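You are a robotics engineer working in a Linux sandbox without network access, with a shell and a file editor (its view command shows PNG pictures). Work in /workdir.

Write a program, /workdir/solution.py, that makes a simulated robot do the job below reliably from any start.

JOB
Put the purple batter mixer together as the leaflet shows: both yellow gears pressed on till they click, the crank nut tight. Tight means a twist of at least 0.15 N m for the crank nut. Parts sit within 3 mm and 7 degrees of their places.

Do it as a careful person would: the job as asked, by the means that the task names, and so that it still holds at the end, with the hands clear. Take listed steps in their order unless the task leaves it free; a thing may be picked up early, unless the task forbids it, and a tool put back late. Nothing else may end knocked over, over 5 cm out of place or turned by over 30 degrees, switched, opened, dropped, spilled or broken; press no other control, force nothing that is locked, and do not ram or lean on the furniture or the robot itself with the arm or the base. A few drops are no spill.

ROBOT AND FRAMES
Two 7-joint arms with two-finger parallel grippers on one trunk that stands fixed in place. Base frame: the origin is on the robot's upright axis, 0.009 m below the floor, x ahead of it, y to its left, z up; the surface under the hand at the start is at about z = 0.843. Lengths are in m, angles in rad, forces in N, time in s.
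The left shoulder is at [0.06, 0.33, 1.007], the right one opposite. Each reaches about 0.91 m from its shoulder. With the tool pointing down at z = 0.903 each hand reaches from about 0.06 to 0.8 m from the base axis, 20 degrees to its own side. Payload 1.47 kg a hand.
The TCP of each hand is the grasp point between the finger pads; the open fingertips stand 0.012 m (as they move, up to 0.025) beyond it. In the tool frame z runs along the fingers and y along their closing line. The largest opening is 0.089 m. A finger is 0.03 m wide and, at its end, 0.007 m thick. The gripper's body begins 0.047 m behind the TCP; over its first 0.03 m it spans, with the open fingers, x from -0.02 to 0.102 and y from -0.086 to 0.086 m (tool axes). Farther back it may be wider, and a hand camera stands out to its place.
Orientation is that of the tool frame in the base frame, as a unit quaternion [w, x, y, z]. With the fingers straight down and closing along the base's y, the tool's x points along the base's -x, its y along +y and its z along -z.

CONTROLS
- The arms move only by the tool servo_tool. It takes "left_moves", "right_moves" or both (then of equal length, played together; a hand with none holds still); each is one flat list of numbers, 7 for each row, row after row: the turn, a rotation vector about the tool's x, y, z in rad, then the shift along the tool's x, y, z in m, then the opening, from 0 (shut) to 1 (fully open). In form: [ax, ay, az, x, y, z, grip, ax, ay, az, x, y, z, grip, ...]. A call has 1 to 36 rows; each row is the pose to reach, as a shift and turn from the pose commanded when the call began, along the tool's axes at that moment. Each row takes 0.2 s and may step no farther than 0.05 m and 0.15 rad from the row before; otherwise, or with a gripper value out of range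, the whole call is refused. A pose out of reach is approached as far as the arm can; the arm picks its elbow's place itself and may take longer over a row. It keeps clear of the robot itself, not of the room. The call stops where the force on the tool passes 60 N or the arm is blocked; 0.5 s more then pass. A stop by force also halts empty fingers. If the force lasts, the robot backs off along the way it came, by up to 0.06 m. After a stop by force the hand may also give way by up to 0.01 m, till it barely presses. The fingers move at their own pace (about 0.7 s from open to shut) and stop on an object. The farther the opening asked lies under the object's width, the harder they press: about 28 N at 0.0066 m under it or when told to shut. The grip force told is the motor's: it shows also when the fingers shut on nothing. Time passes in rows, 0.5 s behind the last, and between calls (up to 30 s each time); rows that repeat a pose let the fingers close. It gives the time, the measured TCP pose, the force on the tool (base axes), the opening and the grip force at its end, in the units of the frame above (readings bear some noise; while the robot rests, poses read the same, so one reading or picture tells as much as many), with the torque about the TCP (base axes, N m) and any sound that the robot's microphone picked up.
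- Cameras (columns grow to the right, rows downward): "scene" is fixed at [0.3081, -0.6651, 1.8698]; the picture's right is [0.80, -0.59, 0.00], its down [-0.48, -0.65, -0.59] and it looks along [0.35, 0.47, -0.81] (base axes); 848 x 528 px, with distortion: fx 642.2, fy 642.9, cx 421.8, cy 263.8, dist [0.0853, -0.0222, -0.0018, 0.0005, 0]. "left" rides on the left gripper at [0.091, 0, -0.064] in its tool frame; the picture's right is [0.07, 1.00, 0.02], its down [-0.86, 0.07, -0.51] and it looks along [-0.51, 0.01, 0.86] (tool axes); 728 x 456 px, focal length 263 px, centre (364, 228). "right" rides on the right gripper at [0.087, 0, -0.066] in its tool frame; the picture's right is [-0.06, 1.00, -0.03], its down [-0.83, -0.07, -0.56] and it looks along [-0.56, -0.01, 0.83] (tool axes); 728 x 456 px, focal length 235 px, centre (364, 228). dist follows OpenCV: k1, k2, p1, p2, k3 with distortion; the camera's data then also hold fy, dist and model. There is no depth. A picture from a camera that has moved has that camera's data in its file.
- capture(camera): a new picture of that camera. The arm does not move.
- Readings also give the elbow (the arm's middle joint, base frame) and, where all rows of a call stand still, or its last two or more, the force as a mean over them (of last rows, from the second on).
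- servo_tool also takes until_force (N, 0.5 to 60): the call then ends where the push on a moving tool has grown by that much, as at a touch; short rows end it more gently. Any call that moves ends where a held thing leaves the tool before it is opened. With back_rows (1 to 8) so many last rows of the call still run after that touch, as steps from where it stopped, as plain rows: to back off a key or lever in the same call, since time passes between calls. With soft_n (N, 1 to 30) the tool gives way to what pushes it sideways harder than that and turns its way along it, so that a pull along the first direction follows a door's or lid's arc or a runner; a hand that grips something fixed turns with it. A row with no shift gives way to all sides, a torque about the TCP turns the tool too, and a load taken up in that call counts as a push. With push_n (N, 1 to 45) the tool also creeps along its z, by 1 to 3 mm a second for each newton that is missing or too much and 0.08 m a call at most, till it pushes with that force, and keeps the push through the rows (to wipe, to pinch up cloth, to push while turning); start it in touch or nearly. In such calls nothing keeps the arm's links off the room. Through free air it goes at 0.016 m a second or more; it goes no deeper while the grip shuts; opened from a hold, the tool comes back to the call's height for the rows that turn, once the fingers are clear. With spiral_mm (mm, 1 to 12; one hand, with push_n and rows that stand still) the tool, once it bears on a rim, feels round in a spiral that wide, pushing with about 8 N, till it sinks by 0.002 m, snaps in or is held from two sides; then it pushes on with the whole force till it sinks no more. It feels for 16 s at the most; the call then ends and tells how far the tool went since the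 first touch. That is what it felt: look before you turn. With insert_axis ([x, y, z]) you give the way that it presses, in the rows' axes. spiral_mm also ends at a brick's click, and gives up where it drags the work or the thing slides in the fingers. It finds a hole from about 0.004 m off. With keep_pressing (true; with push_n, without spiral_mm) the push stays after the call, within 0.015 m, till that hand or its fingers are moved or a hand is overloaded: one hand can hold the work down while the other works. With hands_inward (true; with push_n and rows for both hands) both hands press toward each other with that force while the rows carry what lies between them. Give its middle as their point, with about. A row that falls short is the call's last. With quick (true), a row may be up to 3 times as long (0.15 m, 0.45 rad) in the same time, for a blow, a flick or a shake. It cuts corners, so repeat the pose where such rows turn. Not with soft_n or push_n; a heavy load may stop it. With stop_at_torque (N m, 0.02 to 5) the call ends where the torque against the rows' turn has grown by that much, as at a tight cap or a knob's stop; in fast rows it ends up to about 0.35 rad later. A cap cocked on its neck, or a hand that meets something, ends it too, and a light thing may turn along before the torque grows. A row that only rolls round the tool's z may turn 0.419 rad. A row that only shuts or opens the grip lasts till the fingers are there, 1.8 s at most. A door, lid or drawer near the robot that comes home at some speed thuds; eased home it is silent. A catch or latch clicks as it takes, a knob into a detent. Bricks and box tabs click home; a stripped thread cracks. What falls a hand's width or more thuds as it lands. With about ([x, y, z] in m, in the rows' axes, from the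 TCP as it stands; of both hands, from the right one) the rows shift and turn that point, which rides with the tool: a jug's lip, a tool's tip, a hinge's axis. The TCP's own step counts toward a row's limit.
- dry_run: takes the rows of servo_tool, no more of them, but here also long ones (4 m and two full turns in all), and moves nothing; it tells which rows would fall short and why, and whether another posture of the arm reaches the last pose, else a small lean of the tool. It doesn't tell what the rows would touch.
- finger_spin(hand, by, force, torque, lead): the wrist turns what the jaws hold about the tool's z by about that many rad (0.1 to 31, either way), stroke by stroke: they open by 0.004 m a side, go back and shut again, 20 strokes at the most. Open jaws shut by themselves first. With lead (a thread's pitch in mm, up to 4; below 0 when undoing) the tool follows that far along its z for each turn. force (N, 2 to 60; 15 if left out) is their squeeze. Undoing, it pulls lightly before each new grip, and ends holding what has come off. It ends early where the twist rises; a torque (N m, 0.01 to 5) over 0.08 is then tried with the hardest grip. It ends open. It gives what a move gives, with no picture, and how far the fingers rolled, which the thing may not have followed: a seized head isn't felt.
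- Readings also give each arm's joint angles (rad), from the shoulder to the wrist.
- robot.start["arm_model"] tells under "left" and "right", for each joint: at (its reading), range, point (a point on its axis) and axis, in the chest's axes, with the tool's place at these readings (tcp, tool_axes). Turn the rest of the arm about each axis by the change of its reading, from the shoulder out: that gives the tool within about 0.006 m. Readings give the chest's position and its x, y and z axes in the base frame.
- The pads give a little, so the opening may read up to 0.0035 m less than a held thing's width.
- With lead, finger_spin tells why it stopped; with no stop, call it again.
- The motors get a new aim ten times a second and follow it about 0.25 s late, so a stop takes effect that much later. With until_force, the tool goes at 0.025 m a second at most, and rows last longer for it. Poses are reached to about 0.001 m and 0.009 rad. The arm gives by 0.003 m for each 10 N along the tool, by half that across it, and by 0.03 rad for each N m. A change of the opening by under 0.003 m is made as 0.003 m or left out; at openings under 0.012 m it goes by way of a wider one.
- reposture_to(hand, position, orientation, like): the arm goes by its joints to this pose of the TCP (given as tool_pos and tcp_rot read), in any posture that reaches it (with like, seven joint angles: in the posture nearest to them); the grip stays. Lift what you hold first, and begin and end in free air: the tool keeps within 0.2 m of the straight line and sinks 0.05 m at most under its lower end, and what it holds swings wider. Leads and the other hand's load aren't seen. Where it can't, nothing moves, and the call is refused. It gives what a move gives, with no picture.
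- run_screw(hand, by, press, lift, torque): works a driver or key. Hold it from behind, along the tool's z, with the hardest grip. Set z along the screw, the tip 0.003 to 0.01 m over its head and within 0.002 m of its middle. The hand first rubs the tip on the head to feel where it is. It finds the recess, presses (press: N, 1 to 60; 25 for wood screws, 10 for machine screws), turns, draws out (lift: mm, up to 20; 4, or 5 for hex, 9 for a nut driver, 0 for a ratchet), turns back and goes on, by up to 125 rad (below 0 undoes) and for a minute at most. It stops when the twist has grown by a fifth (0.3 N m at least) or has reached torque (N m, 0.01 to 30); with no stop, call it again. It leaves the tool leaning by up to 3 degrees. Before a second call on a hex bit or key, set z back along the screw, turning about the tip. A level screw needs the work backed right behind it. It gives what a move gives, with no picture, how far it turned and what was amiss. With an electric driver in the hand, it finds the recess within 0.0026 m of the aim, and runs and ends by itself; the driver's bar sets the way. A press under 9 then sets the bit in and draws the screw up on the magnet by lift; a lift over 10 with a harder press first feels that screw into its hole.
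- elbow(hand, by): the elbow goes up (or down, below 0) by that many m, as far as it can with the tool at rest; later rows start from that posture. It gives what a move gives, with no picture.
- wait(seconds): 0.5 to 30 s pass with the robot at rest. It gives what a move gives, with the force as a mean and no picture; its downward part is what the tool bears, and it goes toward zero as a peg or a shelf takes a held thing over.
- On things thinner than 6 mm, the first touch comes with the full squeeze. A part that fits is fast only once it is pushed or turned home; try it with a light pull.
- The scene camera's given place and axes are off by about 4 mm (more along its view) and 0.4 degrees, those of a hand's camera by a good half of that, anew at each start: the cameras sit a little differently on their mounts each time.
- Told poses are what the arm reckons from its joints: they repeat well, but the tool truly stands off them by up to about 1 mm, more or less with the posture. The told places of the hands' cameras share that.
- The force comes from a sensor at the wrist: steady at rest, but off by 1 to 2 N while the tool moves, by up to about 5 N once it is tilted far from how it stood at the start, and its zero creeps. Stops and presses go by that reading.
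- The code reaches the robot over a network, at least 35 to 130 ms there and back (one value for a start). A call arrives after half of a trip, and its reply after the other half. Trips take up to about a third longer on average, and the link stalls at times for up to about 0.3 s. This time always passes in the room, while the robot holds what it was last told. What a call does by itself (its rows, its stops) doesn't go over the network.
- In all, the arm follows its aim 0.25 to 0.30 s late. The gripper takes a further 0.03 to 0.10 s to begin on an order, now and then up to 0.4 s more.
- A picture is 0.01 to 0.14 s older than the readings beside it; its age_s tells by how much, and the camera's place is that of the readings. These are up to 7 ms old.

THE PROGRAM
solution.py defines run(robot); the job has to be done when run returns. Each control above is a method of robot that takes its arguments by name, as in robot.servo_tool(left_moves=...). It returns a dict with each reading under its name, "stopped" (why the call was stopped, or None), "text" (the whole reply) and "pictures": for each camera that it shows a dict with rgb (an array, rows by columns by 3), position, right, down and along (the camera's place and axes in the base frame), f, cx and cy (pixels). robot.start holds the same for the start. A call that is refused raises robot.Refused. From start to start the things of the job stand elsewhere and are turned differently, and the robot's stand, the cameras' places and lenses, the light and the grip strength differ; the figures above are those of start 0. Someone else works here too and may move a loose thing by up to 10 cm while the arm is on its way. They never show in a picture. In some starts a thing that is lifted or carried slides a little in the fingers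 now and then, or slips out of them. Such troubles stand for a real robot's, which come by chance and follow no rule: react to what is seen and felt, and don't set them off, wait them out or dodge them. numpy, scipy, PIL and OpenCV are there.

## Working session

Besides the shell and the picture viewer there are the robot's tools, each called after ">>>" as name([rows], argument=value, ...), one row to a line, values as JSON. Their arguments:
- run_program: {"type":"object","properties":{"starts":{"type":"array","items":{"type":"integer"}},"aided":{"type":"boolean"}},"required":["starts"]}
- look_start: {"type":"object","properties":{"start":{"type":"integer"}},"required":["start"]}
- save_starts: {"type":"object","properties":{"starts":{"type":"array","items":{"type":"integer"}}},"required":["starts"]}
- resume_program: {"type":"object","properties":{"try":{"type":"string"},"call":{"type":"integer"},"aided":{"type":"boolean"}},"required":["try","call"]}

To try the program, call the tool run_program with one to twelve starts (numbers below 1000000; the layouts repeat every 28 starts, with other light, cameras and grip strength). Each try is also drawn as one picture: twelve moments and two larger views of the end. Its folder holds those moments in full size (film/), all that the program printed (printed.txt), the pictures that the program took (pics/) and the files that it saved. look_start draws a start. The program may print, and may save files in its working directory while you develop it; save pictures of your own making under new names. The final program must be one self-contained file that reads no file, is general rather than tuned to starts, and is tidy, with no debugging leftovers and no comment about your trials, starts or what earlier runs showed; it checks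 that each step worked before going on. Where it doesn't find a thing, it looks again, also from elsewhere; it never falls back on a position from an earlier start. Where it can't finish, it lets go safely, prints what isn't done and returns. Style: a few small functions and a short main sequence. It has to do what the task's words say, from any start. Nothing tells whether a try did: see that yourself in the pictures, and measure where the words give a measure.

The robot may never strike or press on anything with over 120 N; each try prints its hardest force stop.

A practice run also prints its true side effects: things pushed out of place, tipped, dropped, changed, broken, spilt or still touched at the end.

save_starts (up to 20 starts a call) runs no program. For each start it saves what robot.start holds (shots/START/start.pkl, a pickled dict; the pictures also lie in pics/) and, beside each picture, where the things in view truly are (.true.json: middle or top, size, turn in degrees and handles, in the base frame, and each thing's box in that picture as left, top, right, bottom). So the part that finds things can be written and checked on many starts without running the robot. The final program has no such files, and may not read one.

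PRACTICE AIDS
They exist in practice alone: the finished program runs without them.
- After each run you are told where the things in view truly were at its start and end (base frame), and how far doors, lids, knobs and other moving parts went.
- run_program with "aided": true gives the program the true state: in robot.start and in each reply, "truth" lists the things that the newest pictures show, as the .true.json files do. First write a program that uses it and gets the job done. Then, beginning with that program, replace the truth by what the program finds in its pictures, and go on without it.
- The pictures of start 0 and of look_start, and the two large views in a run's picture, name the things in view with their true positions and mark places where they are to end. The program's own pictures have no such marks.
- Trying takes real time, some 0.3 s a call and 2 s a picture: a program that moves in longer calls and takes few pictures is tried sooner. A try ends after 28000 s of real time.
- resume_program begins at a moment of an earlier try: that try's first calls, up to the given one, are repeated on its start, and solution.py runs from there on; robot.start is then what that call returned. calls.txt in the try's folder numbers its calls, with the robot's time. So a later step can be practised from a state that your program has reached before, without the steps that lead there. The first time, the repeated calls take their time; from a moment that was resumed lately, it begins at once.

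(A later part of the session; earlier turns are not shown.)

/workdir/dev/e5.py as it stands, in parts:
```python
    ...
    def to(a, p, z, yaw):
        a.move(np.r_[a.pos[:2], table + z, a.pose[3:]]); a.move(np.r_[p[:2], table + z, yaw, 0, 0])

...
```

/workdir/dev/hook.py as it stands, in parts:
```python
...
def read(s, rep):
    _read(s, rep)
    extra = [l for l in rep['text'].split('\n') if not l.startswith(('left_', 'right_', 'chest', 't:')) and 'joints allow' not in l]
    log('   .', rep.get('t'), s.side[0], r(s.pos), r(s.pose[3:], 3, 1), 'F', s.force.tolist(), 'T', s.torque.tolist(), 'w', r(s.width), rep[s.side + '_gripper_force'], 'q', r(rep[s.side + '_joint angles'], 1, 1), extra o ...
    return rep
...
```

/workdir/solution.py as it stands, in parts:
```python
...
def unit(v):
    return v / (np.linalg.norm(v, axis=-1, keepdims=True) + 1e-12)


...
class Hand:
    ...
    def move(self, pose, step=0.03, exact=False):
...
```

```bash
cd /workdir && cat dev/e4.py dev/e5.py dev/hook.py dev/h.py dev/mont.py
```

```text
def run(robot):
    L, R = hands = [Hand(robot, 'left'), Hand(robot, 'right')]
    T = {}
    for t in robot.start['truth']: T.setdefault(t['name'], []).append(t)
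    t = T['mixer bowl'][0]; table = t['foot_top_z'][0]
    bowl = Body(BOWL, np.r_[t['centre'][:2], table], turned(np.radians(t['yaw'])), np.array([t['size'][0] / 150, t['size'][2] / 95]))
    def body(t, E): return Body(E, np.r_[t['centre'][:2], table], turned(np.radians(t['yaw'])), bowl.scale)
    def park(a): a.move(np.r_[a.pos[:2], table + 0.27, a.pose[3:]]); a.move([0.35, 0.4 * a.sign, table + 0.3, 0, 0.3, 0])
    def out(a, p): return np.arctan2(p[1] - a.shoulder[1], p[0] - a.shoulder[0])
    for a in hands: a.move(np.r_[0.42, 0.25 * a.sign, table + 0.3, a.pose[3:]])
    for a in hands: park(a)
    V = []
    for a in hands:
        for dy, lean in ((-2.1, 0), (2.1, 0), (0, 0), (0, 0.6)):
            a.move(np.r_[bowl.pos[:2], table + 0.19, out(a, bowl.pos) + dy, lean, 0]); V.append(a.look())
        park(a)
    for k in (10, 4): bowl = refine(bowl, V, (0.01, 0.01, 0.001, 0, 0, 0.1, 0.03, 0.05), k, cameras=[L.error, R.error])
    def two(a, b, p, h, yaw, tag, F=(.003, .003, .003, 0, 0, .05, 0, 0)):
        V = []
        for back in (0.08, 0.02):
            a.move(np.r_[p[:2] - back * np.array([np.cos(yaw), np.sin(yaw)]), p[2] + h, yaw, 0, 0], exact=True); V.append(a.look())
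        n = search(b, V, grid(span(.003, .001), span(.003, .001)))
        n = refine(n, V, F); draw(tag, [n], V)
        log(tag, 'd', r(n.pos - b.pos), r(n.yaw - b.yaw), 'sup', support(n, V), 'z', r((n.pos[2] - table) / bowl.scale[1], 1, 1))
        return n
    def pick(a, b, z, yaw, w, tag):
        g = b.at(z=z) + TIP * UP
        a.jaws(w); a.move(np.r_[g[:2], a.pos[2], yaw, 0, 0], exact=True); a.move(np.r_[g, yaw, 0, 0], 0.01, exact=True); a.jaws(0)
        held = b._replace(pos=(b.pos - a.pos) @ a.axes, axes=a.axes.T @ b.axes)
        a.move(a.shifted(0.03 * UP), 0.01)
        v = a.look(); b = world(a, held)
        n = refine(b, [v], (.003, .001, .0005, .01, .03, .05, 0, 0), basis=a.axes); draw(tag + ' held', [n], [v])
        log(tag, 'in hand', r((n.pos - b.pos) @ a.axes), r(Rotation.from_matrix(n.axes @ b.axes.T).as_rotvec() @ a.axes), 'sup', support(n, [v]))
        return b._replace(pos=(n.pos - a.pos) @ a.axes, axes=a.axes.T @ n.axes)
    def world(a, h): return h._replace(pos=a.pos + a.axes @ h.pos, axes=a.axes @ h.axes)
    def over(a, held, p, yaw, up):
        pose = np.r_[0, 0, 0, yaw, 0, 0]; pose[:3] = p + up * UP - tool_axes(pose) @ held.pos
        a.move(pose, 0.015, exact=True)
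    def level(a, held, tag): log(tag, 'foot at', r((world(a, held).pos[2] - bowl.pos[2]) / bowl.scale[1], 1, 1), 'F', a.force)
    def to(a, p, z, yaw):
        a.move(np.r_[a.pos[:2], table + z, a.pose[3:]]); a.move(np.r_[p[:2], table + z, yaw, 0, 0])
    for t, a, x in zip(sorted(T['wire beater'], key=lambda t: -t['centre'][1]), hands, SIDES):
        b = body(t, BEATER); yaw = out(a, b.pos)
        to(a, b.pos, 0.22, yaw)
        b = two(a, b, b.at(z=118), 0.04, yaw, 'beater', (.003, .003, .0005, 0, 0, 0, 0, 0))
        held = pick(a, b, 69, yaw, 0.035, 'beater')
        s = bowl.at(x, 0, SOCKET_Z); yaw = bowl.yaw if abs(wrap(bowl.yaw - out(a, s))) < 1.6 else bowl.yaw + np.pi
        to(a, s, 0.24, yaw)
        bb = two(a, bowl, s, 0.2, yaw, 'bowl'); s = bb.at(x, 0, SOCKET_Z)
        over(a, held, s, yaw, 0.06); over(a, held, s, yaw, 0.004)
        a.touch(0.03, 3); level(a, held, 'beater')
        a.jaws(0.03); a.move(a.shifted(0.1 * UP), 0.01); a.look(); park(a)
    a = R
    b = body(T['mixer lid'][0], LID); yaw = out(a, b.pos)
    yaw = b.yaw + np.pi / 2 + np.pi * round((yaw - b.yaw - np.pi / 2) / np.pi)
    to(a, b.pos, 0.2, yaw)
    b = two(a, b, b.at(z=70), 0.04, yaw, 'lid')
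    held = pick(a, b, 30, yaw, 0.03, 'lid')
    yaw = out(a, bowl.pos) + wrap(a.pose[3] + bowl.yaw - world(a, held).yaw - out(a, bowl.pos), np.pi)
    to(a, bb.pos, 0.22, yaw)
    over(a, held, bb.at(z=130), yaw, 0.0)
    a.touch(0.05, 3); level(a, held, 'lid'); a.look()
    a.press(8, [0] * 8); level(a, held, 'lid'); a.look()
    lid = world(a, held)._replace(edges=np.vstack([DISC, BOSSES, POST] + [rod(2.9, 20, 34, DARK, x=x) for x in SIDES]))
    a.jaws(0.03); a.move(a.shifted(0.07 * UP), 0.01); park(a)
    for t, a, x in zip(sorted(T['small gear'], key=lambda t: -t['centre'][1]), hands, SIDES):
        b = body(t, GEAR); b = b.moved([0, 0, 0, 0, 0, np.pi / 2]); yaw = out(a, b.pos) + 1
        to(a, b.pos, 0.22, yaw)
        b = two(a, b, b.at(z=20), 0.06, yaw, 'gear')
        held = pick(a, b, 10, yaw, 0.035, 'gear')
        yaw = out(a, lid.pos) + wrap(lid.yaw + np.pi / 2 - out(a, lid.pos), np.pi)
        to(a, lid.pos, 0.22, yaw)
        lid = two(a, lid, lid.at(x, 0, 70), 0.05, yaw, 'lid')
        over(a, held, lid.at(x, 0, 42), yaw, 0.03); over(a, held, lid.at(x, 0, 42), yaw, 0.002)
        a.touch(0.035, 3); level(a, held, 'gear'); a.look()
        for f in (10, 20, 30, 42):
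            a.press(f); level(a, held, 'gear')
        a.move(a.shifted(0.008 * UP)) if 0 else 0
        a.jaws(0.026); a.move(a.shifted(0.07 * UP), 0.01); a.look(); park(a)
def run(robot):
    robot.start.setdefault('arm_model', pickle.load(open('/workdir/shots/15/start.pkl','rb'))['arm_model']); L, R = hands = [Hand(robot, 'left'), Hand(robot, 'right')]
    T = {}
    for t in [t for c in ('scene',) for t in __import__('json').load(open(f'/workdir/shots/15/pics/000_{c}.true.json'))['things']]: T.setdefault(t['name'], []).append(t)
    t = T['mixer bowl'][0]; table = t['foot_top_z'][0]
    bowl = Body(BOWL, np.r_[t['centre'][:2], table], turned(np.radians(t['yaw'])), np.array([t['size'][0] / 150, t['size'][2] / 95]))
    def body(t, E): return Body(E, np.r_[t['centre'][:2], table], turned(np.radians(t['yaw'])), bowl.scale)
    def park(a): a.move(np.r_[a.pos[:2], table + 0.27, a.pose[3:]]); a.move([0.35, 0.4 * a.sign, table + 0.3, 0, 0.3, 0])
    def out(a, p): return np.arctan2(p[1] - a.shoulder[1], p[0] - a.shoulder[0])
    def two(a, b, p, h, yaw, tag, F=(.003, .003, .003, 0, 0, .05, 0, 0)):
        V = []
        for back in (0.08, 0.02):
            a.move(np.r_[p[:2] - back * np.array([np.cos(yaw), np.sin(yaw)]), p[2] + h, yaw, 0, 0], exact=True); V.append(a.look())
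        n = search(b, V, grid(span(.003, .001), span(.003, .001)))
        n = refine(n, V, F); draw(tag, [n], V)
        log(tag, 'd', r(n.pos - b.pos), r(n.yaw - b.yaw), 'sup', support(n, V), 'z', r((n.pos[2] - table) / bowl.scale[1], 1, 1))
        return n
    def pick(a, b, z, yaw, w, tag):
        g = b.at(z=z) + TIP * UP
        a.jaws(w); a.move(np.r_[g[:2], a.pos[2], yaw, 0, 0], exact=True); a.move(np.r_[g, yaw, 0, 0], 0.01, exact=True); a.jaws(0)
        held = b._replace(pos=(b.pos - a.pos) @ a.axes, axes=a.axes.T @ b.axes)
        a.move(a.shifted(0.03 * UP), 0.01)
        v = a.look(); b = world(a, held)
        n = refine(b, [v], (.003, .001, .0005, .01, .03, .05, 0, 0), basis=a.axes); draw(tag + ' held', [n], [v])
        log(tag, 'in hand', r((n.pos - b.pos) @ a.axes), r(Rotation.from_matrix(n.axes @ b.axes.T).as_rotvec() @ a.axes), 'sup', support(n, [v]))
        return b._replace(pos=(n.pos - a.pos) @ a.axes, axes=a.axes.T @ n.axes)
    def world(a, h): return h._replace(pos=a.pos + a.axes @ h.pos, axes=a.axes @ h.axes)
    def over(a, held, p, yaw, up):
        pose = np.r_[0, 0, 0, yaw, 0, 0]; pose[:3] = p + up * UP - tool_axes(pose) @ held.pos
        a.move(pose, 0.015, exact=True)
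    def level(a, held, tag): log(tag, 'foot at', r((world(a, held).pos[2] - bowl.pos[2]) / bowl.scale[1], 1, 1), 'F', a.force)
    def to(a, p, z, yaw):
        a.move(np.r_[a.pos[:2], table + z, a.pose[3:]]); a.move(np.r_[p[:2], table + z, yaw, 0, 0])

    S = pickle.load(open('/workdir/runs/007_start15/views.pkl', 'rb')); L.error[:] = S[0][1]; R.error[:] = S[4][1]
    lid = Body(np.vstack([DISC, POST] + [HUB + [x, 0, 16, 0, 0, 0, 0, 0, 0, 0] for x in SIDES]), bowl.at(z=88.5), turned(np.radians(161)), bowl.scale)
    a = L
    b = body(T['drive gear'][0], DRIVE); yaw = b.yaw + np.pi / 2
    to(a, b.pos, 0.17, yaw)
    b = two(a, b, b.at(z=40), 0.05, yaw, 'drive'); yaw = b.yaw + np.pi / 2
    held = pick(a, b, 26.5, yaw, 0.035, 'drive')
    yaw = out(a, lid.pos) + wrap(lid.yaw + np.pi / 2 - out(a, lid.pos), np.pi)
    to(a, lid.pos, 0.25, yaw)
    lid = two(a, lid, lid.at(0, 0, 70), 0.07, yaw, 'lid')
    yaw = out(a, lid.pos) + wrap(lid.yaw + np.pi / 2 - out(a, lid.pos), np.pi)
    over(a, held, lid.at(0, 0, 70), yaw, 0.004)
    a.touch(0.065, 3); level(a, held, 'drive'); a.look()
    a.press(5, [0, .08, .16, .08, 0, -.08, -.16, -.08, 0, 0]); level(a, held, 'drive'); a.look()
    drive = world(a, held)
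    a.jaws(0.026); a.move(a.shifted(0.07 * UP), 0.01); a.look(); park(a)
    a = R
    b = body(T['mixer crank'][0], CRANK); b = b._replace(pos=b.at(-27)); yaw = b.yaw
    to(a, b.pos, 0.17, yaw)
    b = two(a, b, b.at(z=15), 0.07, yaw, 'crank'); yaw = b.yaw
    held = pick(a, b, 3, yaw, 0.045, 'crank')
    yaw = out(a, lid.pos) + wrap(drive.yaw - out(a, lid.pos), np.pi / 2)
    to(a, lid.pos, 0.25, yaw)
    drive = two(a, drive, lid.at(0, 0, 70), 0.05, yaw, 'drive')
    yaw = a.pose[3] + wrap(drive.yaw - world(a, held).yaw, np.pi / 2)
    over(a, held, drive.at(0, 0, 56), yaw, 0.004)
    a.touch(0.045, 3); level(a, held, 'crank'); a.look()
    a.press(6); level(a, held, 'crank'); a.look()
    a.jaws(0.036); a.move(a.shifted(0.07 * UP), 0.01); a.look(); park(a)
    a = L
    b = body(T['crank nut'][0], NUT); yaw = out(a, b.pos)
    to(a, b.pos, 0.2, yaw)
    b = two(a, b, b.at(z=16), 0.07, yaw, 'nut')
    held = pick(a, b, 3, yaw, 0.045, 'nut')
    yaw = out(a, lid.pos) + 2
    to(a, lid.pos, 0.25, yaw)
    lid = two(a, lid, lid.at(0, 0, 70), 0.05, yaw, 'lid')
    over(a, held, lid.at(0, 0, 70), yaw, 0.004)
    a.touch(0.02, 3); level(a, held, 'nut'); a.look()
    a.press(5, -np.arange(1, 15) * 0.3, stop_at_torque=0.15); level(a, held, 'nut'); a.look()
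    for k in range(4):
        a.read(robot.finger_spin(hand=a.side, by=20, force=15, torque=0.25, lead=2)); level(a, held, 'nut'); a.look()
        if 'twist' in a.reply['text'] or 'torque' in str(a.reply['stopped']): break
    a.jaws(0.04); a.move(a.shifted(0.07 * UP), 0.01); a.look(); park(a)

# ---- development hooks
import pickle, time, traceback
LOG, SHOTS = open('log.txt', 'w'), []
def log(*a): print(*a, file=LOG, flush=True)
def r(x, n=1, k=1000): return np.round(np.asarray(x, float) * k, n).tolist()
_read, _view = Hand.read, View.__init__
def read(s, rep):
    _read(s, rep)
    extra = [l for l in rep['text'].split('\n') if not l.startswith(('left_', 'right_', 'chest', 't:')) and 'joints allow' not in l]
    log('   .', rep.get('t'), s.side[0], r(s.pos), r(s.pose[3:], 3, 1), 'F', s.force.tolist(), 'T', s.torque.tolist(), 'w', r(s.width), rep[s.side + '_gripper_force'], 'q', r(rep[s.side + '_joint angles'], 1, 1), extra or '')
    return rep
def view(s, picture, error, hidden=()):
    _view(s, picture, error, hidden); s.n = len(SHOTS)
    SHOTS.append((picture, error, hidden))
Hand.read, View.__init__ = read, view
FITS = []
def draw(tag, bodies, views, size=300):
    for v in views:
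        px = np.vstack([outline(b, v)[0] for b in bodies])
        c = (px.min(0) + px.max(0)) / 2; h = min(400, np.ptp(px, axis=0).max() / 2 + 12); k = size / 2 / h
        im = cv2.warpAffine(v.data['rgb'][:, :, ::-1], np.array([[k, 0, size / 2 - k * c[0]], [0, k, size / 2 - k * c[1]]]), (size, size), flags=cv2.INTER_CUBIC)
        im = np.clip(im * (215 / max(60, np.percentile(im, 99.5))), 0, 255).astype(np.uint8)
        for q in (px - c) * k + size / 2: cv2.circle(im, (int(round(q[0])), int(round(q[1]))), 1, (0, 0, 255), -1)
        cv2.putText(im, f'{tag} #{v.n}', (3, 14), 0, 0.5, (255, 255, 0), 2)
        os.makedirs('fits', exist_ok=True); cv2.imwrite(f'fits/{len(FITS):03d}.png', im); FITS.append(tag)
import os
_run = run
def run(robot):
    t0 = time.process_time()
    try: _run(robot)
    finally:
        pickle.dump(SHOTS, open('views.pkl', 'wb')); log('cpu', time.process_time() - t0)
import numpy as np, cv2, pickle, glob, json, sys, time
from scipy.spatial.transform import Rotation as Rot
from scipy import ndimage
sys.path.insert(0,'/workdir/dev')
from mont import mont
np.set_printoptions(precision=4, suppress=True, linewidth=170)
CO=0.5
def unit(v): return v/np.linalg.norm(v,axis=-1,keepdims=True)
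def truth(s):
    th={}
    for n in (s%28, s%28+28):
        for f in glob.glob(f'/workdir/shots/{n}/pics/*.true.json'):
            for t in json.load(open(f))['things']:
                th[(t['name'],round(t['centre'][0],1),round(t['centre'][1],2))]=t
    T={}
    for t in th.values(): T.setdefault(t['name'],[]).append(t)
    return T
from typing import NamedTuple
Rotation=Rot
MOUNT_DOUBT=[.003]*3+[.004]*3
def unit(v): return v/(np.linalg.norm(v,axis=-1,keepdims=True)+1e-12)
def Rz(a): return Rot.from_euler('z',a).as_matrix()
def box(x,y,z): return np.array([(a,b,c) for a in x for b in y for c in z],float)
def mkview(p,err):
    if p['cam']=='scene': return View(p,err['scene'])
    w=p['width']/2
    hid=[box((-.017,.017),(s*(w-.002),s*(w+.012)),(-.03,.015+0.3*(.0444-w))) for s in (1,-1)]+[box((-.02,.022),(s*w,s*(w+.04)),(-.08,-.022)) for s in (1,-1)]+[box((-.02,.03),(-.06,.06),(-.08,-.05))]
    return View(p,err[p['cam']],[p['p']+h@p['R'].T for h in hid])
def show(bodies,views,size=400,cols=4,pad=10,out='/workdir/tmp/v.png',ret=False,dots=True):
    ims=[]
    for v in views:
        px=np.vstack([outline(b,v)[0] for b in bodies])
        c=(px.min(0)+px.max(0))/2; h=min(400,np.ptp(px,axis=0).max()/2+pad); k=size/2/h
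        M=np.array([[k,0,size/2-k*c[0]],[0,k,size/2-k*c[1]]])
        im=cv2.warpAffine(v.data['rgb'][:,:,::-1],M,(size,size),flags=cv2.INTER_CUBIC)
        im=np.clip(im*(215/max(60,np.percentile(im,99.5))),0,255).astype(np.uint8)
        if dots:
            for q in (px-c)*k+size/2: cv2.circle(im,(int(round(q[0])),int(round(q[1]))),1,(0,0,255),-1)
        ims.append(im)
    if ret: return ims
    mont(ims,out,cols)
import sys,cv2,numpy as np
def mont(files,out,cols=2,scale=1.0,crop=None):
    ims=[]
    for f in files:
        im=cv2.imread(f) if isinstance(f,str) else f
        if crop: im=im[crop[1]:crop[3],crop[0]:crop[2]]
        im=cv2.resize(im,None,fx=scale,fy=scale,interpolation=cv2.INTER_CUBIC if scale>1 else cv2.INTER_AREA)
        if isinstance(f,str): cv2.putText(im,f.split('/')[-1][:-4],(5,18),0,0.6,(0,0,255),2)
        ims.append(im)
    h=max(i.shape[0] for i in ims); w=max(i.shape[1] for i in ims)
    rows=(len(ims)+cols-1)//cols
    M=np.zeros((rows*h,cols*w,3),np.uint8)
    for k,i in enumerate(ims): M[(k//cols)*h:(k//cols)*h+i.shape[0],(k%cols)*w:(k%cols)*w+i.shape[1]]=i
    cv2.imwrite(out,M)
if __name__=='__main__':
    a=sys.argv[1:]
    crop=[int(x) for x in a[2].split(',')] if a[2]!='-' else None
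    mont(a[3:],'/workdir/tmp/v.png',int(a[0]),float(a[1]),crop)
```

```bash
cd /workdir && python3 - <<'E'
s=open('dev/e5.py').read()
s=s.replace("""    def to(a, p, z, yaw):
        a.move(np.r_[a.pos[:2], table + z, a.pose[3:]]);""","""    def to(a, p, z, yaw):
        o = a.pos[:2] - a.shoulder[:2]; q = a.shoulder[:2] + unit(o) * min(np.linalg.norm(o), 0.58)
        a.move(np.r_[q, table + z, a.pose[3:]]);""")
s=s.replace("to(a, b.pos, 0.17, yaw)","to(a, b.pos, 0.12, yaw)")
open('dev/e5.py','w').write(s)
E
cat src/*.py dev/e5.py dev/hook.py > solution.py; grep -n "^15 " -A12 tmp/tab.txt | head -30; head -5 tmp/tab.txt
```

```text
== 0 [0.3659, 0.1395, 1.1426] [0.3704, -0.1268, 1.1126]
   beater holder [0.672, 0.025, 0.858] [0.124, 0.052, 0.03] -95.0 0 [0.843, 0.873] 
   crank nut [0.486, 0.103, 0.851] [0.028, 0.028, 0.016] -93.0 0 [0.843, 0.859] 
   drive gear [0.718, -0.084, 0.863] [0.053, 0.053, 0.04] 23.0 0 [0.843, 0.883] 
   flour cup [0.49, -0.362, 0.895] [0.085, 0.083, 0.104] -137.0 0 [0.843, 0.947] 
```

>>> resume_program(try="007_start15", call=265, aided=true)

```text
start 15: the program crashed; ended at 365 s after 29 calls; force stops 0; side effects: bm gear is still touched; picture: runs/009_start15/film.png
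truly, at the start (base frame, m): mixer bowl middle [0.456, -0.176, 0.9], turned 160.0 degrees; wire beater middle [0.665, -0.161, 0.912], turned -135.0 degrees; wire beater middle [0.543, 0.165, 0.912], turned -111.0 degrees; mixer lid middle [0.67, -0.311, 0.887], turned 172.0 degrees; drive gear middle [0.694, 0.097, 0.872], turned -91.0 degrees; mixer crank middle [0.696, -0.46, 0.87], turned -22.0 degrees; small gear middle [0.502, -0.346, 0.862], turned -67.0 degrees; small gear middle [0.448, 0.042, 0.862], turned -136.0 degrees; crank nut middle [0.372, 0.113, 0.86], turned 12.0 degrees; beater holder middle [0.578, 0.021, 0.867], turned -128.0 degrees; tumbler middle [0.508, 0.351, 0.899], turned 100.0 degrees; coffee crock middle [0.4, -0.546, 0.941], turned 160.0 degrees
truly, at the end (base frame, m): mixer bowl middle [0.457, -0.176, 0.9], turned 160.0 degrees; mixer lid middle [0.457, -0.176, 0.977], turned 162.0 degrees; drive gear middle [0.461, -0.158, 1.067], turned 167.0 degrees; mixer crank middle [0.696, -0.46, 0.87], turned -22.0 degrees; small gear middle [0.492, -0.188, 0.968], turned -56.0 degrees; small gear middle [0.422, -0.164, 0.968], turned 89.0 degrees; crank nut middle [0.372, 0.113, 0.86], turned 12.0 degrees; coffee crock middle [0.4, -0.546, 0.941], turned 160.0 degrees; beater holder middle [0.578, 0.021, 0.867], turned -128.0 degrees
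Traceback (most recent call last):
  File "solution.py", line 473, in run
    try: _run(robot)
         ~~~~^^^^^^^
  File "solution.py", line 407, in run
    to(a, lid.pos, 0.25, yaw)
    ~~^^^^^^^^^^^^^^^^^^^^^^^
  File "solution.py", line 397, in to
    a.move(np.r_[q, table + z, a.pose[3:]]); a.move(np.r_[p[:2], table + z, yaw, 0, 0])
                                             ~~~~~~^^^^^^^^^^^^^^^^^^^^^^^^^^^^^^^^^^^^
  File "solution.py", line 348, in move
    raise Trouble(f"the {self.side} hand fell short")
<run_path>.Trouble: the left hand fell short
```

```bash
cd /workdir && tail -22 runs/009_start15/log.txt | cut -c1-420; python3 -c "
import pickle,pprint
s=pickle.load(open('shots/15/start.pkl','rb'));pprint.pprint(s['arm_model']['left'],width=200); print(s['chest position'],s['chest axes'])"
```

```text
   . 343.6 l [674.4, 97.0, 942.2] [-0.01, 0.0, -0.006] F [0.5, 0.4, 0.2] T [-0.08, 0.09, -0.02] w 88.8 0.2 q [0.3, 0.7, 0.0, 1.1, -0.0, 1.3, 0.4] 
   . 344.3 l [674.5, 97.3, 941.8] [-0.02, 0.004, 0.004] F [0.6, 0.4, 0.3] T [-0.07, 0.09, -0.01] w 88.8 0.1 q [0.4, 0.7, 0.0, 1.1, -0.0, 1.3, 0.4] 
   . 345.1 l [673.6, 98.3, 941.6] [-0.02, -0.008, -0.0] F [0.6, 0.2, 0.4] T [-0.04, 0.08, -0.01] w 88.8 0.1 q [0.3, 0.7, 0.0, 1.1, -0.0, 1.3, 0.3] 
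drive d [-0.9, -0.5, -0.2] 3.2 sup 0.8214285714285714 z -0.2
   . 346.6 l [673.7, 98.2, 941.6] [-0.02, -0.008, -0.0] F [0.5, 0.2, 0.3] T [-0.05, 0.09, -0.02] w 34.8 0.0 q [0.3, 0.7, 0.0, 1.1, -0.0, 1.3, 0.3] 
   . 347.5 l [692.7, 96.2, 942.1] [-0.008, 0.004, 0.002] F [0.6, 0.2, 0.1] T [-0.04, 0.1, -0.01] w 34.8 0.0 q [0.3, 0.8, 0.0, 0.9, -0.0, 1.4, 0.4] 
   . 348.3 l [693.4, 96.1, 941.2] [-0.02, -0.002, -0.006] F [0.5, -0.1, 0.5] T [0.0, 0.07, -0.02] w 34.8 0.1 q [0.3, 0.8, 0.0, 0.9, -0.0, 1.4, 0.3] 
   . 349.0 l [693.4, 96.3, 941.5] [-0.008, 0.004, 0.002] F [0.6, 0.1, 0.2] T [-0.02, 0.09, -0.02] w 34.8 0.0 q [0.3, 0.8, 0.0, 0.9, -0.0, 1.4, 0.4] 
   . 349.8 l [692.7, 96.7, 941.4] [-0.02, -0.004, 0.006] F [0.6, 0.2, 0.3] T [-0.05, 0.09, -0.02] w 34.8 0.1 q [0.3, 0.8, 0.0, 0.9, -0.0, 1.4, 0.3] 
   . 351.2 l [692.8, 96.7, 903.5] [-0.02, -0.002, -0.006] F [0.4, 0.3, 0.5] T [-0.06, 0.06, -0.02] w 34.8 0.1 q [0.3, 0.8, 0.0, 1.0, -0.0, 1.3, 0.3] 
   . 352.1 l [693.9, 96.0, 902.7] [-0.008, 0.006, 0.002] F [0.7, 0.2, 0.5] T [-0.05, 0.1, -0.01] w 34.8 0.0 q [0.3, 0.8, 0.0, 1.0, -0.0, 1.3, 0.4] 
   . 352.9 l [692.7, 96.6, 902.0] [-0.008, 0.004, 0.002] F [0.5, 0.2, 0.2] T [-0.04, 0.07, -0.02] w 34.8 0.0 q [0.3, 0.8, 0.0, 1.1, -0.0, 1.3, 0.4] 
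   . 353.7 l [692.7, 96.7, 902.8] [-0.018, -0.01, -0.0] F [0.5, 0.3, 0.3] T [-0.06, 0.08, -0.01] w 34.8 0.1 q [0.3, 0.8, 0.0, 1.0, -0.0, 1.3, 0.3] 
   . 355.1 l [692.8, 96.8, 903.1] [-0.018, -0.008, -0.0] F [0.4, 0.1, 0.3] T [-0.04, 0.08, -0.01] w 16.4 27.9 q [0.3, 0.8, 0.0, 1.0, -0.0, 1.3, 0.3] 
   . 356.4 l [693.2, 96.9, 933.2] [-0.018, -0.01, -0.0] F [0.6, 0.1, -0.1] T [-0.03, 0.09, -0.02] w 16.4 28.2 q [0.3, 0.8, 0.0, 0.9, -0.0, 1.4, 0.3] 
drive in hand [0.4, -0.0, -0.1] [-0.4, 2.0, 1.1] sup 0.45205726291540843
   . 358.7 l [603.6, 129.9, 1100.8] [-0.02, -0.008, -0.0] F [0.6, 0.2, 0.4] T [-0.04, 0.1, -0.02] w 16.4 27.9 q [0.3, 0.4, 0.0, 1.1, -0.0, 1.6, 0.3] 
   . 362.1 l [465.7, -153.0, 1100.9] [-1.768, 0.007, 0.005] F [0.6, 0.2, 0.1] T [-0.06, 0.09, -0.02] w 16.4 28.0 q [0.8, 0.8, 0.2, 0.4, -0.2, 1.9, -0.9] ['left hand out of reach, approached as far as the arm can: row 14 (row 14: the arm is stretched; short by 0.025 m and 0.14 rad)']
   . 363.1 l [464.1, -154.2, 1099.9] [-1.781, 0.007, 0.002] F [0.5, 0.1, 0.1] T [-0.02, 0.08, -0.02] w 16.4 28.0 q [0.8, 0.8, 0.2, 0.4, -0.2, 1.9, -0.9] ['left hand out of reach, approached as far as the arm can: row 1 (row 1: the arm is stretched; short by 0.01 m and 0.052 rad)']
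   . 363.9 l [462.1, -156.4, 1099.3] [-1.797, 0.007, 0.005] F [0.6, 0.2, 0.0] T [-0.03, 0.09, -0.02] w 16.4 27.5 q [0.8, 0.8, 0.2, 0.4, -0.2, 1.9, -0.9] ['left hand out of reach, approached as far as the arm can: row 1 (row 1: the arm is stretched; short by 0.021 m and 0.105 rad)']
   . 364.6 l [460.3, -157.6, 1098.4] [-1.806, 0.005, 0.003] F [0.6, 0.1, 0.2] T [-0.03, 0.09, -0.02] w 16.4 27.7 q [0.8, 0.8, 0.2, 0.5, -0.2, 1.9, -0.9] ['left hand out of reach, approached as far as the arm can: row 1 (row 1: the arm is stretched; short by 0.019 m and 0.087 rad)']
cpu 0.39368011
{'at': [0.72536, -0.22777, -0.05986, 1.84429, -0.01309, 1.52629, -2.47558],
 'axis': [[0.0, 0.0, -1.0], [0.6634, 0.7483, 0.0], [0.1689, -0.1497, -0.9742], [0.6185, 0.7856, -0.0135], [-0.7845, 0.6184, 0.0461], [0.6191, 0.7853, -0.0005], [0.0016, -0.0007, 1.0]],
 'point': [[0.06, 0.33, 0.0], [0.06, 0.33, 0.0], [0.0105, 0.3739, 0.2854], [0.0508, 0.3424, 0.2973], [0.3229, 0.1292, 0.3589], [0.3229, 0.1292, 0.3589], [0.3825, 0.0822, 0.2618]],
 'range': [[-3.05433, 3.05433], [-2.02458, 2.05949], [-3.05433, 3.05433], [-0.05236, 3.15905], [-3.05433, 3.05433], [-1.65806, 3.10669], [-3.05433, 3.05433]],
 'slides': [False, False, False, False, False, False, False],
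 'tcp': [0.3822, 0.0823, 0.112],
 'tool_axes': [[-1.0, 0.0015, 0.0016], [0.0015, 1.0, 0.0007], [-0.0016, 0.0007, -1.0]]}
[0.0, -0.0001, 1.0072] [[1.0, -0.0003, 0.0], [0.0003, 1.0, 0.0], [0.0, 0.0, 1.0]]
```

```bash
cd /workdir && sed -n 195,260p runs/007_start15/log.txt | cut -c1-200
```

```text
gear foot at 105.6 F [-0.4  1.1 19.7]
   . 263.2 l [422.2, -165.2, 993.0] [-1.924, 0.013, 0.018] F [-1.9, 2.2, 28.8] T [0.1, 0.18, -0.02] w 15.9 27.2 q [0.8, 0.5, 0.2, 1.3, -0.1, 1.3, -0.9]  
gear foot at 105.2 F [-1.9  2.2 28.8]
   . 264.8 l [421.8, -165.4, 990.1] [-1.924, 0.018, 0.019] F [-5.0, 6.3, 42.1] T [0.18, 0.4, 0.0] w 15.9 28.2 q [0.8, 0.5, 0.2, 1.3, -0.1, 1.3, -0.9]  ['heard: snap']
gear foot at 102.3 F [-5.   6.3 42.1]
   . 266.8 l [421.8, -165.0, 990.3] [-1.923, 0.013, 0.008] F [0.6, 0.0, 0.2] T [-0.02, 0.09, -0.03] w 26.0 0.1 q [0.8, 0.5, 0.2, 1.3, -0.1, 1.3, -0.9]  
   . 269.0 l [421.0, -163.1, 1026.2] [-1.926, -0.003, -0.008] F [0.3, -0.1, 0.2] T [0.01, 0.06, -0.02] w 26.0 0.1 q [0.8, 0.5, 0.2, 1.2, -0.1, 1.5, -0.9]  
   . 270.4 l [421.8, -165.1, 1061.1] [-1.926, 0.01, 0.01] F [0.6, 0.0, 0.1] T [-0.01, 0.09, -0.02] w 26.0 0.1 q [0.8, 0.5, 0.2, 1.1, -0.1, 1.5, -0.9]  
   . 271.4 l [421.4, -165.4, 1120.9] [-1.926, 0.01, 0.01] F [0.4, 0.0, 0.1] T [-0.02, 0.06, -0.02] w 26.0 0.0 q [0.9, 0.7, 0.2, 0.7, -0.1, 1.8, -0.9]  
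   . 276.0 l [348.0, 400.7, 1148.5] [0.01, 0.299, -0.01] F [0.6, -0.3, -0.3] T [0.02, 0.06, -0.01] w 26.0 0.1 q [0.1, -0.8, -0.2, 2.3, -0.1, 1.4, -0.1]  
   . 277.1 r [351.1, -400.4, 1070.9] [0.004, 0.295, -0.003] F [0.1, 0.6, 0.1] T [-0.08, 0.03, -0.02] w 30.4 0.1 q [0.1, -0.9, -0.3, 2.5, -0.2, 1.2, -0.1]  
   . 279.6 r [502.0, -345.8, 1070.6] [0.965, -0.002, 0.001] F [-0.2, -0.2, -0.1] T [0.05, -0.03, 0.01] w 30.4 0.1 q [0.5, -0.1, -0.5, 1.9, -0.1, 1.4, -0.9]  
   . 281.4 r [456.0, -412.1, 931.5] [0.963, -0.002, 0.001] F [-0.3, -0.2, 0.4] T [0.04, -0.05, 0.01] w 30.4 0.0 q [0.4, -0.2, -0.6, 2.3, -0.1, 1.0, -1.1]  
   . 282.2 r [456.1, -411.7, 931.8] [0.963, -0.002, 0.001] F [-0.1, 0.0, 0.4] T [0.01, -0.01, 0.01] w 30.4 0.1 q [0.4, -0.2, -0.6, 2.3, -0.1, 1.0, -1.1]  
   . 282.9 r [456.5, -411.0, 931.0] [0.965, -0.002, 0.001] F [0.1, -0.2, -0.1] T [0.03, 0.01, 0.01] w 30.4 0.1 q [0.4, -0.2, -0.6, 2.3, -0.1, 1.0, -1.1]  
   . 283.7 r [456.7, -412.4, 930.9] [0.965, 0.007, 0.001] F [0.1, 0.1, 0.1] T [-0.01, 0.02, 0.01] w 30.4 0.0 q [0.4, -0.2, -0.6, 2.3, -0.1, 1.0, -1.1]  
   . 284.9 r [491.0, -362.0, 932.2] [0.963, -0.001, -0.006] F [0.2, -0.3, 0.6] T [0.04, 0.02, 0.01] w 30.4 0.2 q [0.4, -0.1, -0.5, 2.2, -0.1, 1.0, -1.0]  
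   . 285.7 r [489.7, -362.8, 931.2] [0.962, -0.002, 0.001] F [0.1, -0.2, 0.0] T [0.03, 0.01, 0.0] w 30.4 0.1 q [0.4, -0.1, -0.5, 2.2, -0.1, 1.0, -1.0]  
   . 286.5 r [491.2, -362.3, 930.9] [0.963, -0.002, 0.001] F [-0.1, -0.2, 0.2] T [0.03, -0.02, 0.01] w 30.4 0.0 q [0.4, -0.1, -0.5, 2.2, -0.1, 1.0, -1.0]  
   . 287.2 r [491.1, -362.3, 930.8] [0.963, -0.002, 0.001] F [0.2, -0.2, 0.1] T [0.03, 0.02, 0.01] w 30.4 0.1 q [0.4, -0.1, -0.5, 2.2, -0.1, 1.0, -1.0]  
gear d [-1.7, -0.7, 0.2] 1.4 sup 0.8810310828198981 z 0.2
   . 288.5 r [490.8, -362.7, 930.9] [0.963, 0.003, 0.001] F [-0.1, -0.3, 0.0] T [0.05, -0.02, 0.0] w 34.4 0.0 q [0.4, -0.1, -0.5, 2.2, -0.0, 1.0, -1.0]  
   . 289.3 r [499.8, -346.5, 931.5] [0.963, 0.001, 0.002] F [0.2, -0.3, 0.1] T [0.06, 0.02, 0.0] w 34.4 0.1 q [0.4, -0.1, -0.5, 2.2, -0.0, 1.0, -1.0]  
   . 290.1 r [500.6, -346.6, 931.4] [0.963, 0.003, 0.001] F [0.0, 0.0, 0.2] T [0.01, -0.02, 0.01] w 34.4 0.1 q [0.4, -0.1, -0.5, 2.2, -0.0, 1.0, -1.0]  
   . 290.8 r [499.5, -346.7, 929.9] [0.969, -0.001, -0.002] F [-0.1, -0.2, 0.3] T [0.03, -0.02, 0.01] w 34.4 0.1 q [0.4, -0.1, -0.5, 2.2, -0.0, 1.0, -1.0]  
   . 291.6 r [501.1, -346.4, 931.3] [0.969, -0.002, -0.004] F [-0.3, -0.2, 0.1] T [0.04, -0.04, 0.01] w 34.4 0.0 q [0.4, -0.1, -0.5, 2.2, -0.0, 1.0, -1.0]  
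   . 293.2 r [499.5, -347.2, 886.2] [0.959, -0.004, -0.003] F [0.2, 0.1, 0.4] T [-0.01, 0.03, 0.02] w 34.4 0.1 q [0.4, 0.0, -0.5, 2.3, 0.0, 0.9, -1.0]  
   . 293.9 r [500.2, -346.6, 886.5] [0.959, 0.006, 0.008] F [0.2, -0.3, 0.1] T [0.05, 0.03, 0.0] w 34.4 0.1 q [0.4, 0.0, -0.5, 2.3, 0.0, 0.9, -1.0]  
   . 295.1 r [500.2, -346.6, 886.5] [0.968, 0.005, 0.006] F [0.0, -0.3, 0.2] T [0.04, 0.0, 0.01] w 15.9 27.9 q [0.4, 0.0, -0.5, 2.3, 0.0, 0.9, -1.0]  
   . 296.5 r [500.5, -346.7, 916.1] [0.968, 0.005, 0.006] F [-0.3, -0.2, -0.1] T [0.05, -0.04, 0.0] w 15.9 28.1 q [0.4, -0.0, -0.5, 2.2, -0.0, 0.9, -1.0]  
gear in hand [0.1, -1.1, 0.0] [-2.2, -3.4, -0.7] sup 0.5160845755231371
   . 298.4 r [500.6, -345.5, 1071.3] [0.969, 0.005, 0.006] F [0.3, -0.4, -0.1] T [0.07, 0.04, 0.01] w 15.9 27.1 q [0.4, -0.1, -0.4, 1.9, -0.1, 1.4, -1.0]  
   . 300.1 r [456.2, -174.6, 1070.6] [1.203, -0.006, -0.001] F [-0.1, -0.5, 0.2] T [0.08, -0.02, 0.01] w 15.9 28.3 q [0.7, -0.2, -0.3, 1.9, -0.1, 1.4, -0.8]  
   . 301.3 r [461.7, -263.7, 1062.1] [1.213, 0.002, -0.001] F [-0.2, 0.0, -0.1] T [0.01, -0.03, 0.01] w 15.6 27.8 q [0.6, -0.3, -0.4, 2.0, -0.1, 1.4, -1.0]  
   . 302.1 r [461.6, -263.6, 1063.4] [1.213, 0.002, -0.001] F [0.1, -0.4, 0.2] T [0.06, 0.02, 0.01] w 15.6 28.4 q [0.6, -0.3, -0.4, 2.0, -0.1, 1.4, -1.0]  
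   . 302.8 r [460.8, -263.3, 1063.4] [1.213, 0.002, -0.001] F [0.0, -0.2, 0.2] T [0.02, 0.01, 0.0] w 15.6 28.0 q [0.6, -0.3, -0.4, 2.0, -0.1, 1.4, -1.0]  
   . 303.6 r [461.7, -263.8, 1062.2] [1.213, 0.002, -0.001] F [-0.1, -0.1, -0.1] T [0.02, -0.02, 0.0] w 15.6 27.4 q [0.6, -0.3, -0.4, 2.0, -0.1, 1.4, -1.0]  
   . 304.8 r [483.5, -207.1, 1063.5] [1.211, -0.006, 0.009] F [0.0, -0.4, -0.1] T [0.07, -0.02, 0.0] w 15.6 27.6 q [0.6, -0.1, -0.3, 1.9, -0.0, 1.4, -0.9]  
   . 305.6 r [480.7, -208.2, 1063.1] [1.211, 0.003, -0.002] F [0.4, -0.1, 0.4] T [0.01, 0.05, 0.01] w 15.6 28.0 q [0.6, -0.2, -0.3, 1.9, -0.0, 1.4, -0.9]  
   . 306.4 r [482.8, -206.9, 1063.1] [1.211, 0.002, -0.001] F [-0.2, 0.0, 0.3] T [-0.01, -0.03, 0.0] w 15.6 28.2 q [0.6, -0.1, -0.3, 1.9, -0.0, 1.4, -0.9]  
   . 307.2 r [482.4, -207.9, 1063.1] [1.211, 0.003, -0.002] F [-0.1, -0.3, 0.1] T [0.04, -0.02, 0.0] w 15.6 28.3 q [0.6, -0.1, -0.3, 1.9, -0.0, 1.4, -0.9]  
lid d [1.9, -0.8, 0.9] -12.8 sup 0.6249066261003715 z 90.0
   . 308.2 r [492.4, -189.9, 1050.8] [1.211, -0.006, -0.001] F [0.1, -0.3, 0.5] T [0.04, 0.01, 0.01] w 15.6 28.5 q [0.6, -0.1, -0.3, 1.9, -0.0, 1.3, -0.9]  
   . 309.0 r [492.3, -189.9, 1050.3] [1.211, -0.004, 0.001] F [0.1, -0.2, 0.0] T [0.03, 0.02, 0.0] w 15.6 28.0 q [0.6, -0.1, -0.3, 1.9, -0.0, 1.3, -0.9]  
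   . 309.8 r [492.3, -190.1, 1049.9] [1.211, 0.002, -0.001] F [0.3, -0.1, 0.1] T [0.02, 0.05, 0.01] w 15.6 27.8 q [0.6, -0.1, -0.3, 1.9, -0.0, 1.3, -0.9]  
   . 310.5 r [491.4, -189.5, 1051.2] [1.211, 0.002, -0.001] F [-0.1, -0.3, 0.2] T [0.05, -0.01, 0.0] w 15.6 27.9 q [0.6, -0.1, -0.3, 1.9, -0.0, 1.3, -0.9]  
   . 311.5 r [492.2, -189.8, 1022.6] [1.211, 0.003, -0.002] F [0.1, -0.2, 0.4] T [0.02, 0.01, 0.01] w 15.6 28.1 q [0.6, -0.1, -0.3, 2.0, -0.0, 1.2, -0.9]  
   . 316.6 r [492.6, -189.5, 992.9] [1.211, 0.002, -0.001] F [0.0, -0.1, 0.8] T [0.02, 0.01, 0.01] w 15.6 28.0 q [0.6, -0.1, -0.3, 2.0, -0.0, 1.2, -0.9] stopped in row 23 (right hand): the force on th
gear foot at 104.8 F [ 0.  -0.1  0.8]
   . 318.3 r [493.3, -188.6, 992.4] [1.211, 0.004, 0.002] F [-0.5, -0.4, 9.3] T [-0.06, 0.08, 0.01] w 15.6 27.7 q [0.6, -0.1, -0.3, 2.0, -0.0, 1.2, -0.9]  
gear foot at 104.3 F [-0.5 -0.4  9.3]
   . 319.9 r [493.9, -189.1, 992.1] [1.211, 0.007, -0.0] F [-4.0, -1.5, 20.2] T [-0.01, 0.21, 0.01] w 15.6 28.2 q [0.6, -0.1, -0.3, 2.0, -0.0, 1.2, -0.9]  
gear foot at 104.0 F [-4.  -1.5 20.2]
   . 321.4 r [494.3, -189.1, 991.9] [1.211, 0.011, -0.002] F [-8.0, -3.0, 29.9] T [-0.04, 0.34, 0.02] w 15.6 27.8 q [0.6, -0.1, -0.3, 2.0, -0.0, 1.2, -0.9]  
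gear foot at 103.8 F [-8.  -3.  29.9]
   . 323.0 r [494.8, -188.7, 991.2] [1.211, 0.017, -0.007] F [-12.2, -5.6, 42.6] T [-0.05, 0.45, 0.03] w 15.6 28.0 q [0.6, -0.1, -0.3, 2.0, -0.0, 1.1, -0.9]  ['heard: snap']
gear foot at 103.1 F [-12.2  -5.6  42.6]
   . 325.0 r [494.5, -189.2, 991.3] [1.213, 0.008, 0.004] F [0.2, -0.2, 0.5] T [0.03, 0.02, 0.0] w 26.0 0.1 q [0.6, -0.1, -0.3, 2.0, -0.0, 1.2, -0.9]  
   . 327.0 r [492.5, -189.1, 1034.3] [1.213, 0.002, 0.003] F [0.0, -0.2, 0.0] T [0.03, 0.0, 0.0] w 26.0 0.0 q [0.6, -0.1, -0.3, 1.9, -0.0, 1.3, -0.9]  
   . 328.2 r [494.9, -189.5, 1061.8] [1.213, 0.002, 0.003] F [0.5, -0.2, 0.3] T [0.03, 0.06, 0.0] w 26.0 0.0 q [0.6, -0.1, -0.3, 1.9, -0.0, 1.4, -0.9]  
   . 329.2 r [493.9, -189.6, 1121.1] [1.204, 0.009, 0.003] F [-0.3, -0.3, 0.0] T [0.04, -0.05, 0.0] w 26.0 0.1 q [0.6, -0.1, -0.3, 1.7, -0.0, 1.5, -0.9]  
   . 332.0 r [351.4, -400.4, 1151.1] [0.006, 0.301, 0.001] F [0.5, 0.7, 0.3] T [-0.09, 0.09, -0.03] w 26.0 0.0 q [0.2, -0.8, -0.2, 2.3, -0.2, 1.4, -0.0]  
cpu 2.29916884
```

```bash
cd /workdir && sed -i 's/to(a, lid.pos, 0.25, yaw)/to(a, lid.pos, 0.222, yaw)/; s/lid.at(0, 0, 70), 0.07, yaw/lid.at(0, 0, 70), 0.06, yaw/' dev/e5.py && cat src/*.py dev/e5.py dev/hook.py > solution.py
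```

```text
(no output)
```

>>> resume_program(try="007_start15", call=265, aided=true)

```text
start 15: the program crashed; ended at 394 s after 53 calls; force stops 0; side effects: none; picture: runs/010_start15/film.png
truly, at the start (base frame, m): mixer bowl middle [0.456, -0.176, 0.9], turned 160.0 degrees; wire beater middle [0.665, -0.161, 0.912], turned -135.0 degrees; wire beater middle [0.543, 0.165, 0.912], turned -111.0 degrees; mixer lid middle [0.67, -0.311, 0.887], turned 172.0 degrees; drive gear middle [0.694, 0.097, 0.872], turned -91.0 degrees; mixer crank middle [0.696, -0.46, 0.87], turned -22.0 degrees; small gear middle [0.502, -0.346, 0.862], turned -67.0 degrees; small gear middle [0.448, 0.042, 0.862], turned -136.0 degrees; crank nut middle [0.372, 0.113, 0.86], turned 12.0 degrees; beater holder middle [0.578, 0.021, 0.867], turned -128.0 degrees; tumbler middle [0.508, 0.351, 0.899], turned 100.0 degrees; coffee crock middle [0.4, -0.546, 0.941], turned 160.0 degrees
truly, at the end (base frame, m): mixer bowl middle [0.457, -0.176, 0.9], turned 160.0 degrees; wire beater middle [0.492, -0.188, 0.917], turned -161.0 degrees; wire beater middle [0.422, -0.164, 0.917], turned -107.0 degrees; mixer lid middle [0.457, -0.176, 0.977], turned 162.0 degrees; drive gear middle [0.457, -0.176, 0.978], turned 161.0 degrees; mixer crank middle [0.696, -0.46, 0.87], turned -22.0 degrees; small gear middle [0.492, -0.187, 0.968], turned -44.0 degrees; small gear middle [0.421, -0.166, 0.968], turned 98.0 degrees; crank nut middle [0.372, 0.113, 0.86], turned 12.0 degrees; coffee crock middle [0.4, -0.546, 0.941], turned 160.0 degrees; beater holder middle [0.578, 0.021, 0.867], turned -128.0 degrees
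Traceback (most recent call last):
  File "solution.py", line 473, in run
    try: _run(robot)
         ~~~~^^^^^^^
  File "solution.py", line 414, in run
    a.jaws(0.026); a.move(a.shifted(0.07 * UP), 0.01); a.look(); park(a)
                                                                 ~~~~^^^
  File "solution.py", line 371, in park
    def park(a): a.move(np.r_[a.pos[:2], table + 0.27, a.pose[3:]]); a.move([0.35, 0.4 * a.sign, table + 0.3, 0, 0.3, 0])
                 ~~~~~~^^^^^^^^^^^^^^^^^^^^^^^^^^^^^^^^^^^^^^^^^^^^
  File "solution.py", line 348, in move
    raise Trouble(f"the {self.side} hand fell short")
<run_path>.Trouble: the left hand fell short
```

```bash
cd /workdir && grep -v "^   \." runs/010_start15/log.txt; tail -12 runs/010_start15/log.txt | cut -c1-330; sed -i 's/def park(a): a.move(np.r_\[a.pos\[:2\], table + 0.27, a.pose\[3:\]\]);/def park(a): /' dev/e5.py && cat src/*.py dev/e5.py dev/hook.py > solution.py
```

```text
drive d [-0.8, -0.5, 0.2] 2.6 sup 0.8571428571428571 z 0.2
drive in hand [0.1, 0.4, -0.1] [1.2, -2.8, 2.3] sup 0.4899774263235845
lid d [-0.4, -0.6, 0.2] 7.7 sup 0.8961199103590007 z 88.7
drive foot at 104.4 F [ 0.5 -0.1  0.5]
drive foot at 104.5 F [0.  0.  4.3]
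cpu 0.524846439
drive foot at 104.4 F [ 0.5 -0.1  0.5]
   . 384.4 l [456.1, -176.8, 1009.4] [-1.895, 0.001, 0.002] F [0.0, 0.0, 4.3] T [0.04, 0.07, -0.03] w 16.4 27.8 q [0.7, 0.7, 0.4, 1.0, -0.3, 1.5, -0.9] 
drive foot at 104.5 F [0.  0.  4.3]
   . 386.1 l [456.1, -176.6, 1009.4] [-1.895, -0.0, 0.0] F [0.5, 0.0, 0.4] T [-0.03, 0.07, -0.02] w 25.6 0.1 q [0.7, 0.7, 0.4, 1.0, -0.3, 1.5, -0.9] 
   . 388.4 l [454.1, -177.3, 1075.0] [-1.895, -0.001, -0.002] F [0.4, 0.0, 0.2] T [-0.01, 0.07, -0.02] w 25.6 0.1 q [0.9, 0.9, 0.3, 0.3, -0.3, 1.9, -0.9] 
   . 389.1 l [455.3, -176.0, 1075.4] [-1.895, -0.001, -0.002] F [0.5, -0.3, 0.3] T [0.03, 0.07, -0.01] w 25.6 0.0 q [0.8, 0.9, 0.3, 0.4, -0.3, 1.9, -0.9] ['left hand out of reach, approached as far as the arm can: row 1 (row 1: the arm is stretched; short by 0.005 m and 0.0 rad)']
   . 390.4 l [455.3, -175.2, 1079.0] [-1.895, -0.002, 0.004] F [0.6, -0.1, 0.3] T [0.0, 0.09, -0.02] w 25.6 0.0 q [0.8, 0.9, 0.3, 0.4, -0.2, 1.9, -0.9] 
   . 391.2 l [455.3, -175.2, 1079.0] [-1.895, -0.002, 0.001] F [0.6, -0.1, 0.3] T [0.01, 0.1, -0.02] w 25.6 0.1 q [0.8, 0.9, 0.3, 0.4, -0.2, 1.9, -0.9] ['left hand out of reach, approached as far as the arm can: row 1 (row 1: the arm is stretched; short by 0.022 m and 0.0 rad)']
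   . 392.0 l [455.1, -175.2, 1080.0] [-1.895, -0.0, 0.003] F [0.7, -0.1, 0.3] T [0.0, 0.1, -0.02] w 25.6 0.0 q [0.8, 0.9, 0.3, 0.4, -0.2, 1.9, -0.9] ['left hand out of reach, approached as far as the arm can: row 1 (row 1: the arm is stretched; short by 0.02 m and 0.0 rad)']
   . 392.8 l [454.2, -174.7, 1081.4] [-1.895, 0.002, 0.003] F [0.5, -0.1, 0.2] T [0.0, 0.08, -0.02] w 25.6 0.0 q [0.9, 0.9, 0.2, 0.3, -0.2, 1.9, -0.9] ['left hand out of reach, approached as far as the arm can: row 1 (row 1: the arm is stretched; short by 0.019 m and 0.0 rad)']
   . 393.5 l [454.0, -174.4, 1083.7] [-1.895, 0.004, 0.005] F [0.6, 0.2, 0.4] T [-0.03, 0.08, -0.02] w 25.6 0.1 q [0.9, 0.9, 0.2, 0.4, -0.2, 1.9, -0.9] ['left hand out of reach, approached as far as the arm can: row 1 (row 1: the arm is stretched; short by 0.018 m and 0.0 rad)']
cpu 0.524846439
```

>>> resume_program(try="007_start15", call=265, aided=true)

```text
start 15: the program crashed; ended at 421 s after 74 calls; force stops 0; side effects: none; picture: runs/011_start15/film.png
truly, at the start (base frame, m): mixer bowl middle [0.456, -0.176, 0.9], turned 160.0 degrees; wire beater middle [0.665, -0.161, 0.912], turned -135.0 degrees; wire beater middle [0.543, 0.165, 0.912], turned -111.0 degrees; mixer lid middle [0.67, -0.311, 0.887], turned 172.0 degrees; drive gear middle [0.694, 0.097, 0.872], turned -91.0 degrees; mixer crank middle [0.696, -0.46, 0.87], turned -22.0 degrees; small gear middle [0.502, -0.346, 0.862], turned -67.0 degrees; small gear middle [0.448, 0.042, 0.862], turned -136.0 degrees; crank nut middle [0.372, 0.113, 0.86], turned 12.0 degrees; beater holder middle [0.578, 0.021, 0.867], turned -128.0 degrees; tumbler middle [0.508, 0.351, 0.899], turned 100.0 degrees; coffee crock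 middle [0.4, -0.546, 0.941], turned 160.0 degrees
truly, at the end (base frame, m): mixer bowl middle [0.457, -0.176, 0.9], turned 160.0 degrees; wire beater middle [0.493, -0.188, 0.917], turned -162.0 degrees; wire beater middle [0.422, -0.164, 0.917], turned -105.0 degrees; mixer lid middle [0.457, -0.176, 0.977], turned 162.0 degrees; drive gear middle [0.458, -0.176, 0.978], turned 161.0 degrees; mixer crank middle [0.683, -0.429, 0.864], turned -57.0 degrees; small gear middle [0.493, -0.187, 0.968], turned -46.0 degrees; small gear middle [0.421, -0.164, 0.968], turned 99.0 degrees; crank nut middle [0.372, 0.113, 0.86], turned 12.0 degrees; coffee crock middle [0.4, -0.546, 0.941], turned 160.0 degrees; tumbler middle [0.508, 0.351, 0.899], turned 100.0 degrees; batter mixer leaflet middle [0.892, -0.196, 0.988], turned -95.0 degrees
Traceback (most recent call last):
  File "solution.py", line 473, in run
    try: _run(robot)
         ~~~~^^^^^^^
  File "solution.py", line 421, in run
    to(a, lid.pos, 0.222, yaw)
    ~~^^^^^^^^^^^^^^^^^^^^^^^^
  File "solution.py", line 397, in to
    a.move(np.r_[q, table + z, a.pose[3:]]); a.move(np.r_[p[:2], table + z, yaw, 0, 0])
    ~~~~~~^^^^^^^^^^^^^^^^^^^^^^^^^^^^^^^^^
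  File "solution.py", line 344, in move
    raise Trouble(f"the {self.side} hand was stopped: {self.reply['stopped']}")
<run_path>.Trouble: the right hand was stopped: stopped in row 4 (right hand): the held thing left the tool; the commanded pose is now the measured one
```

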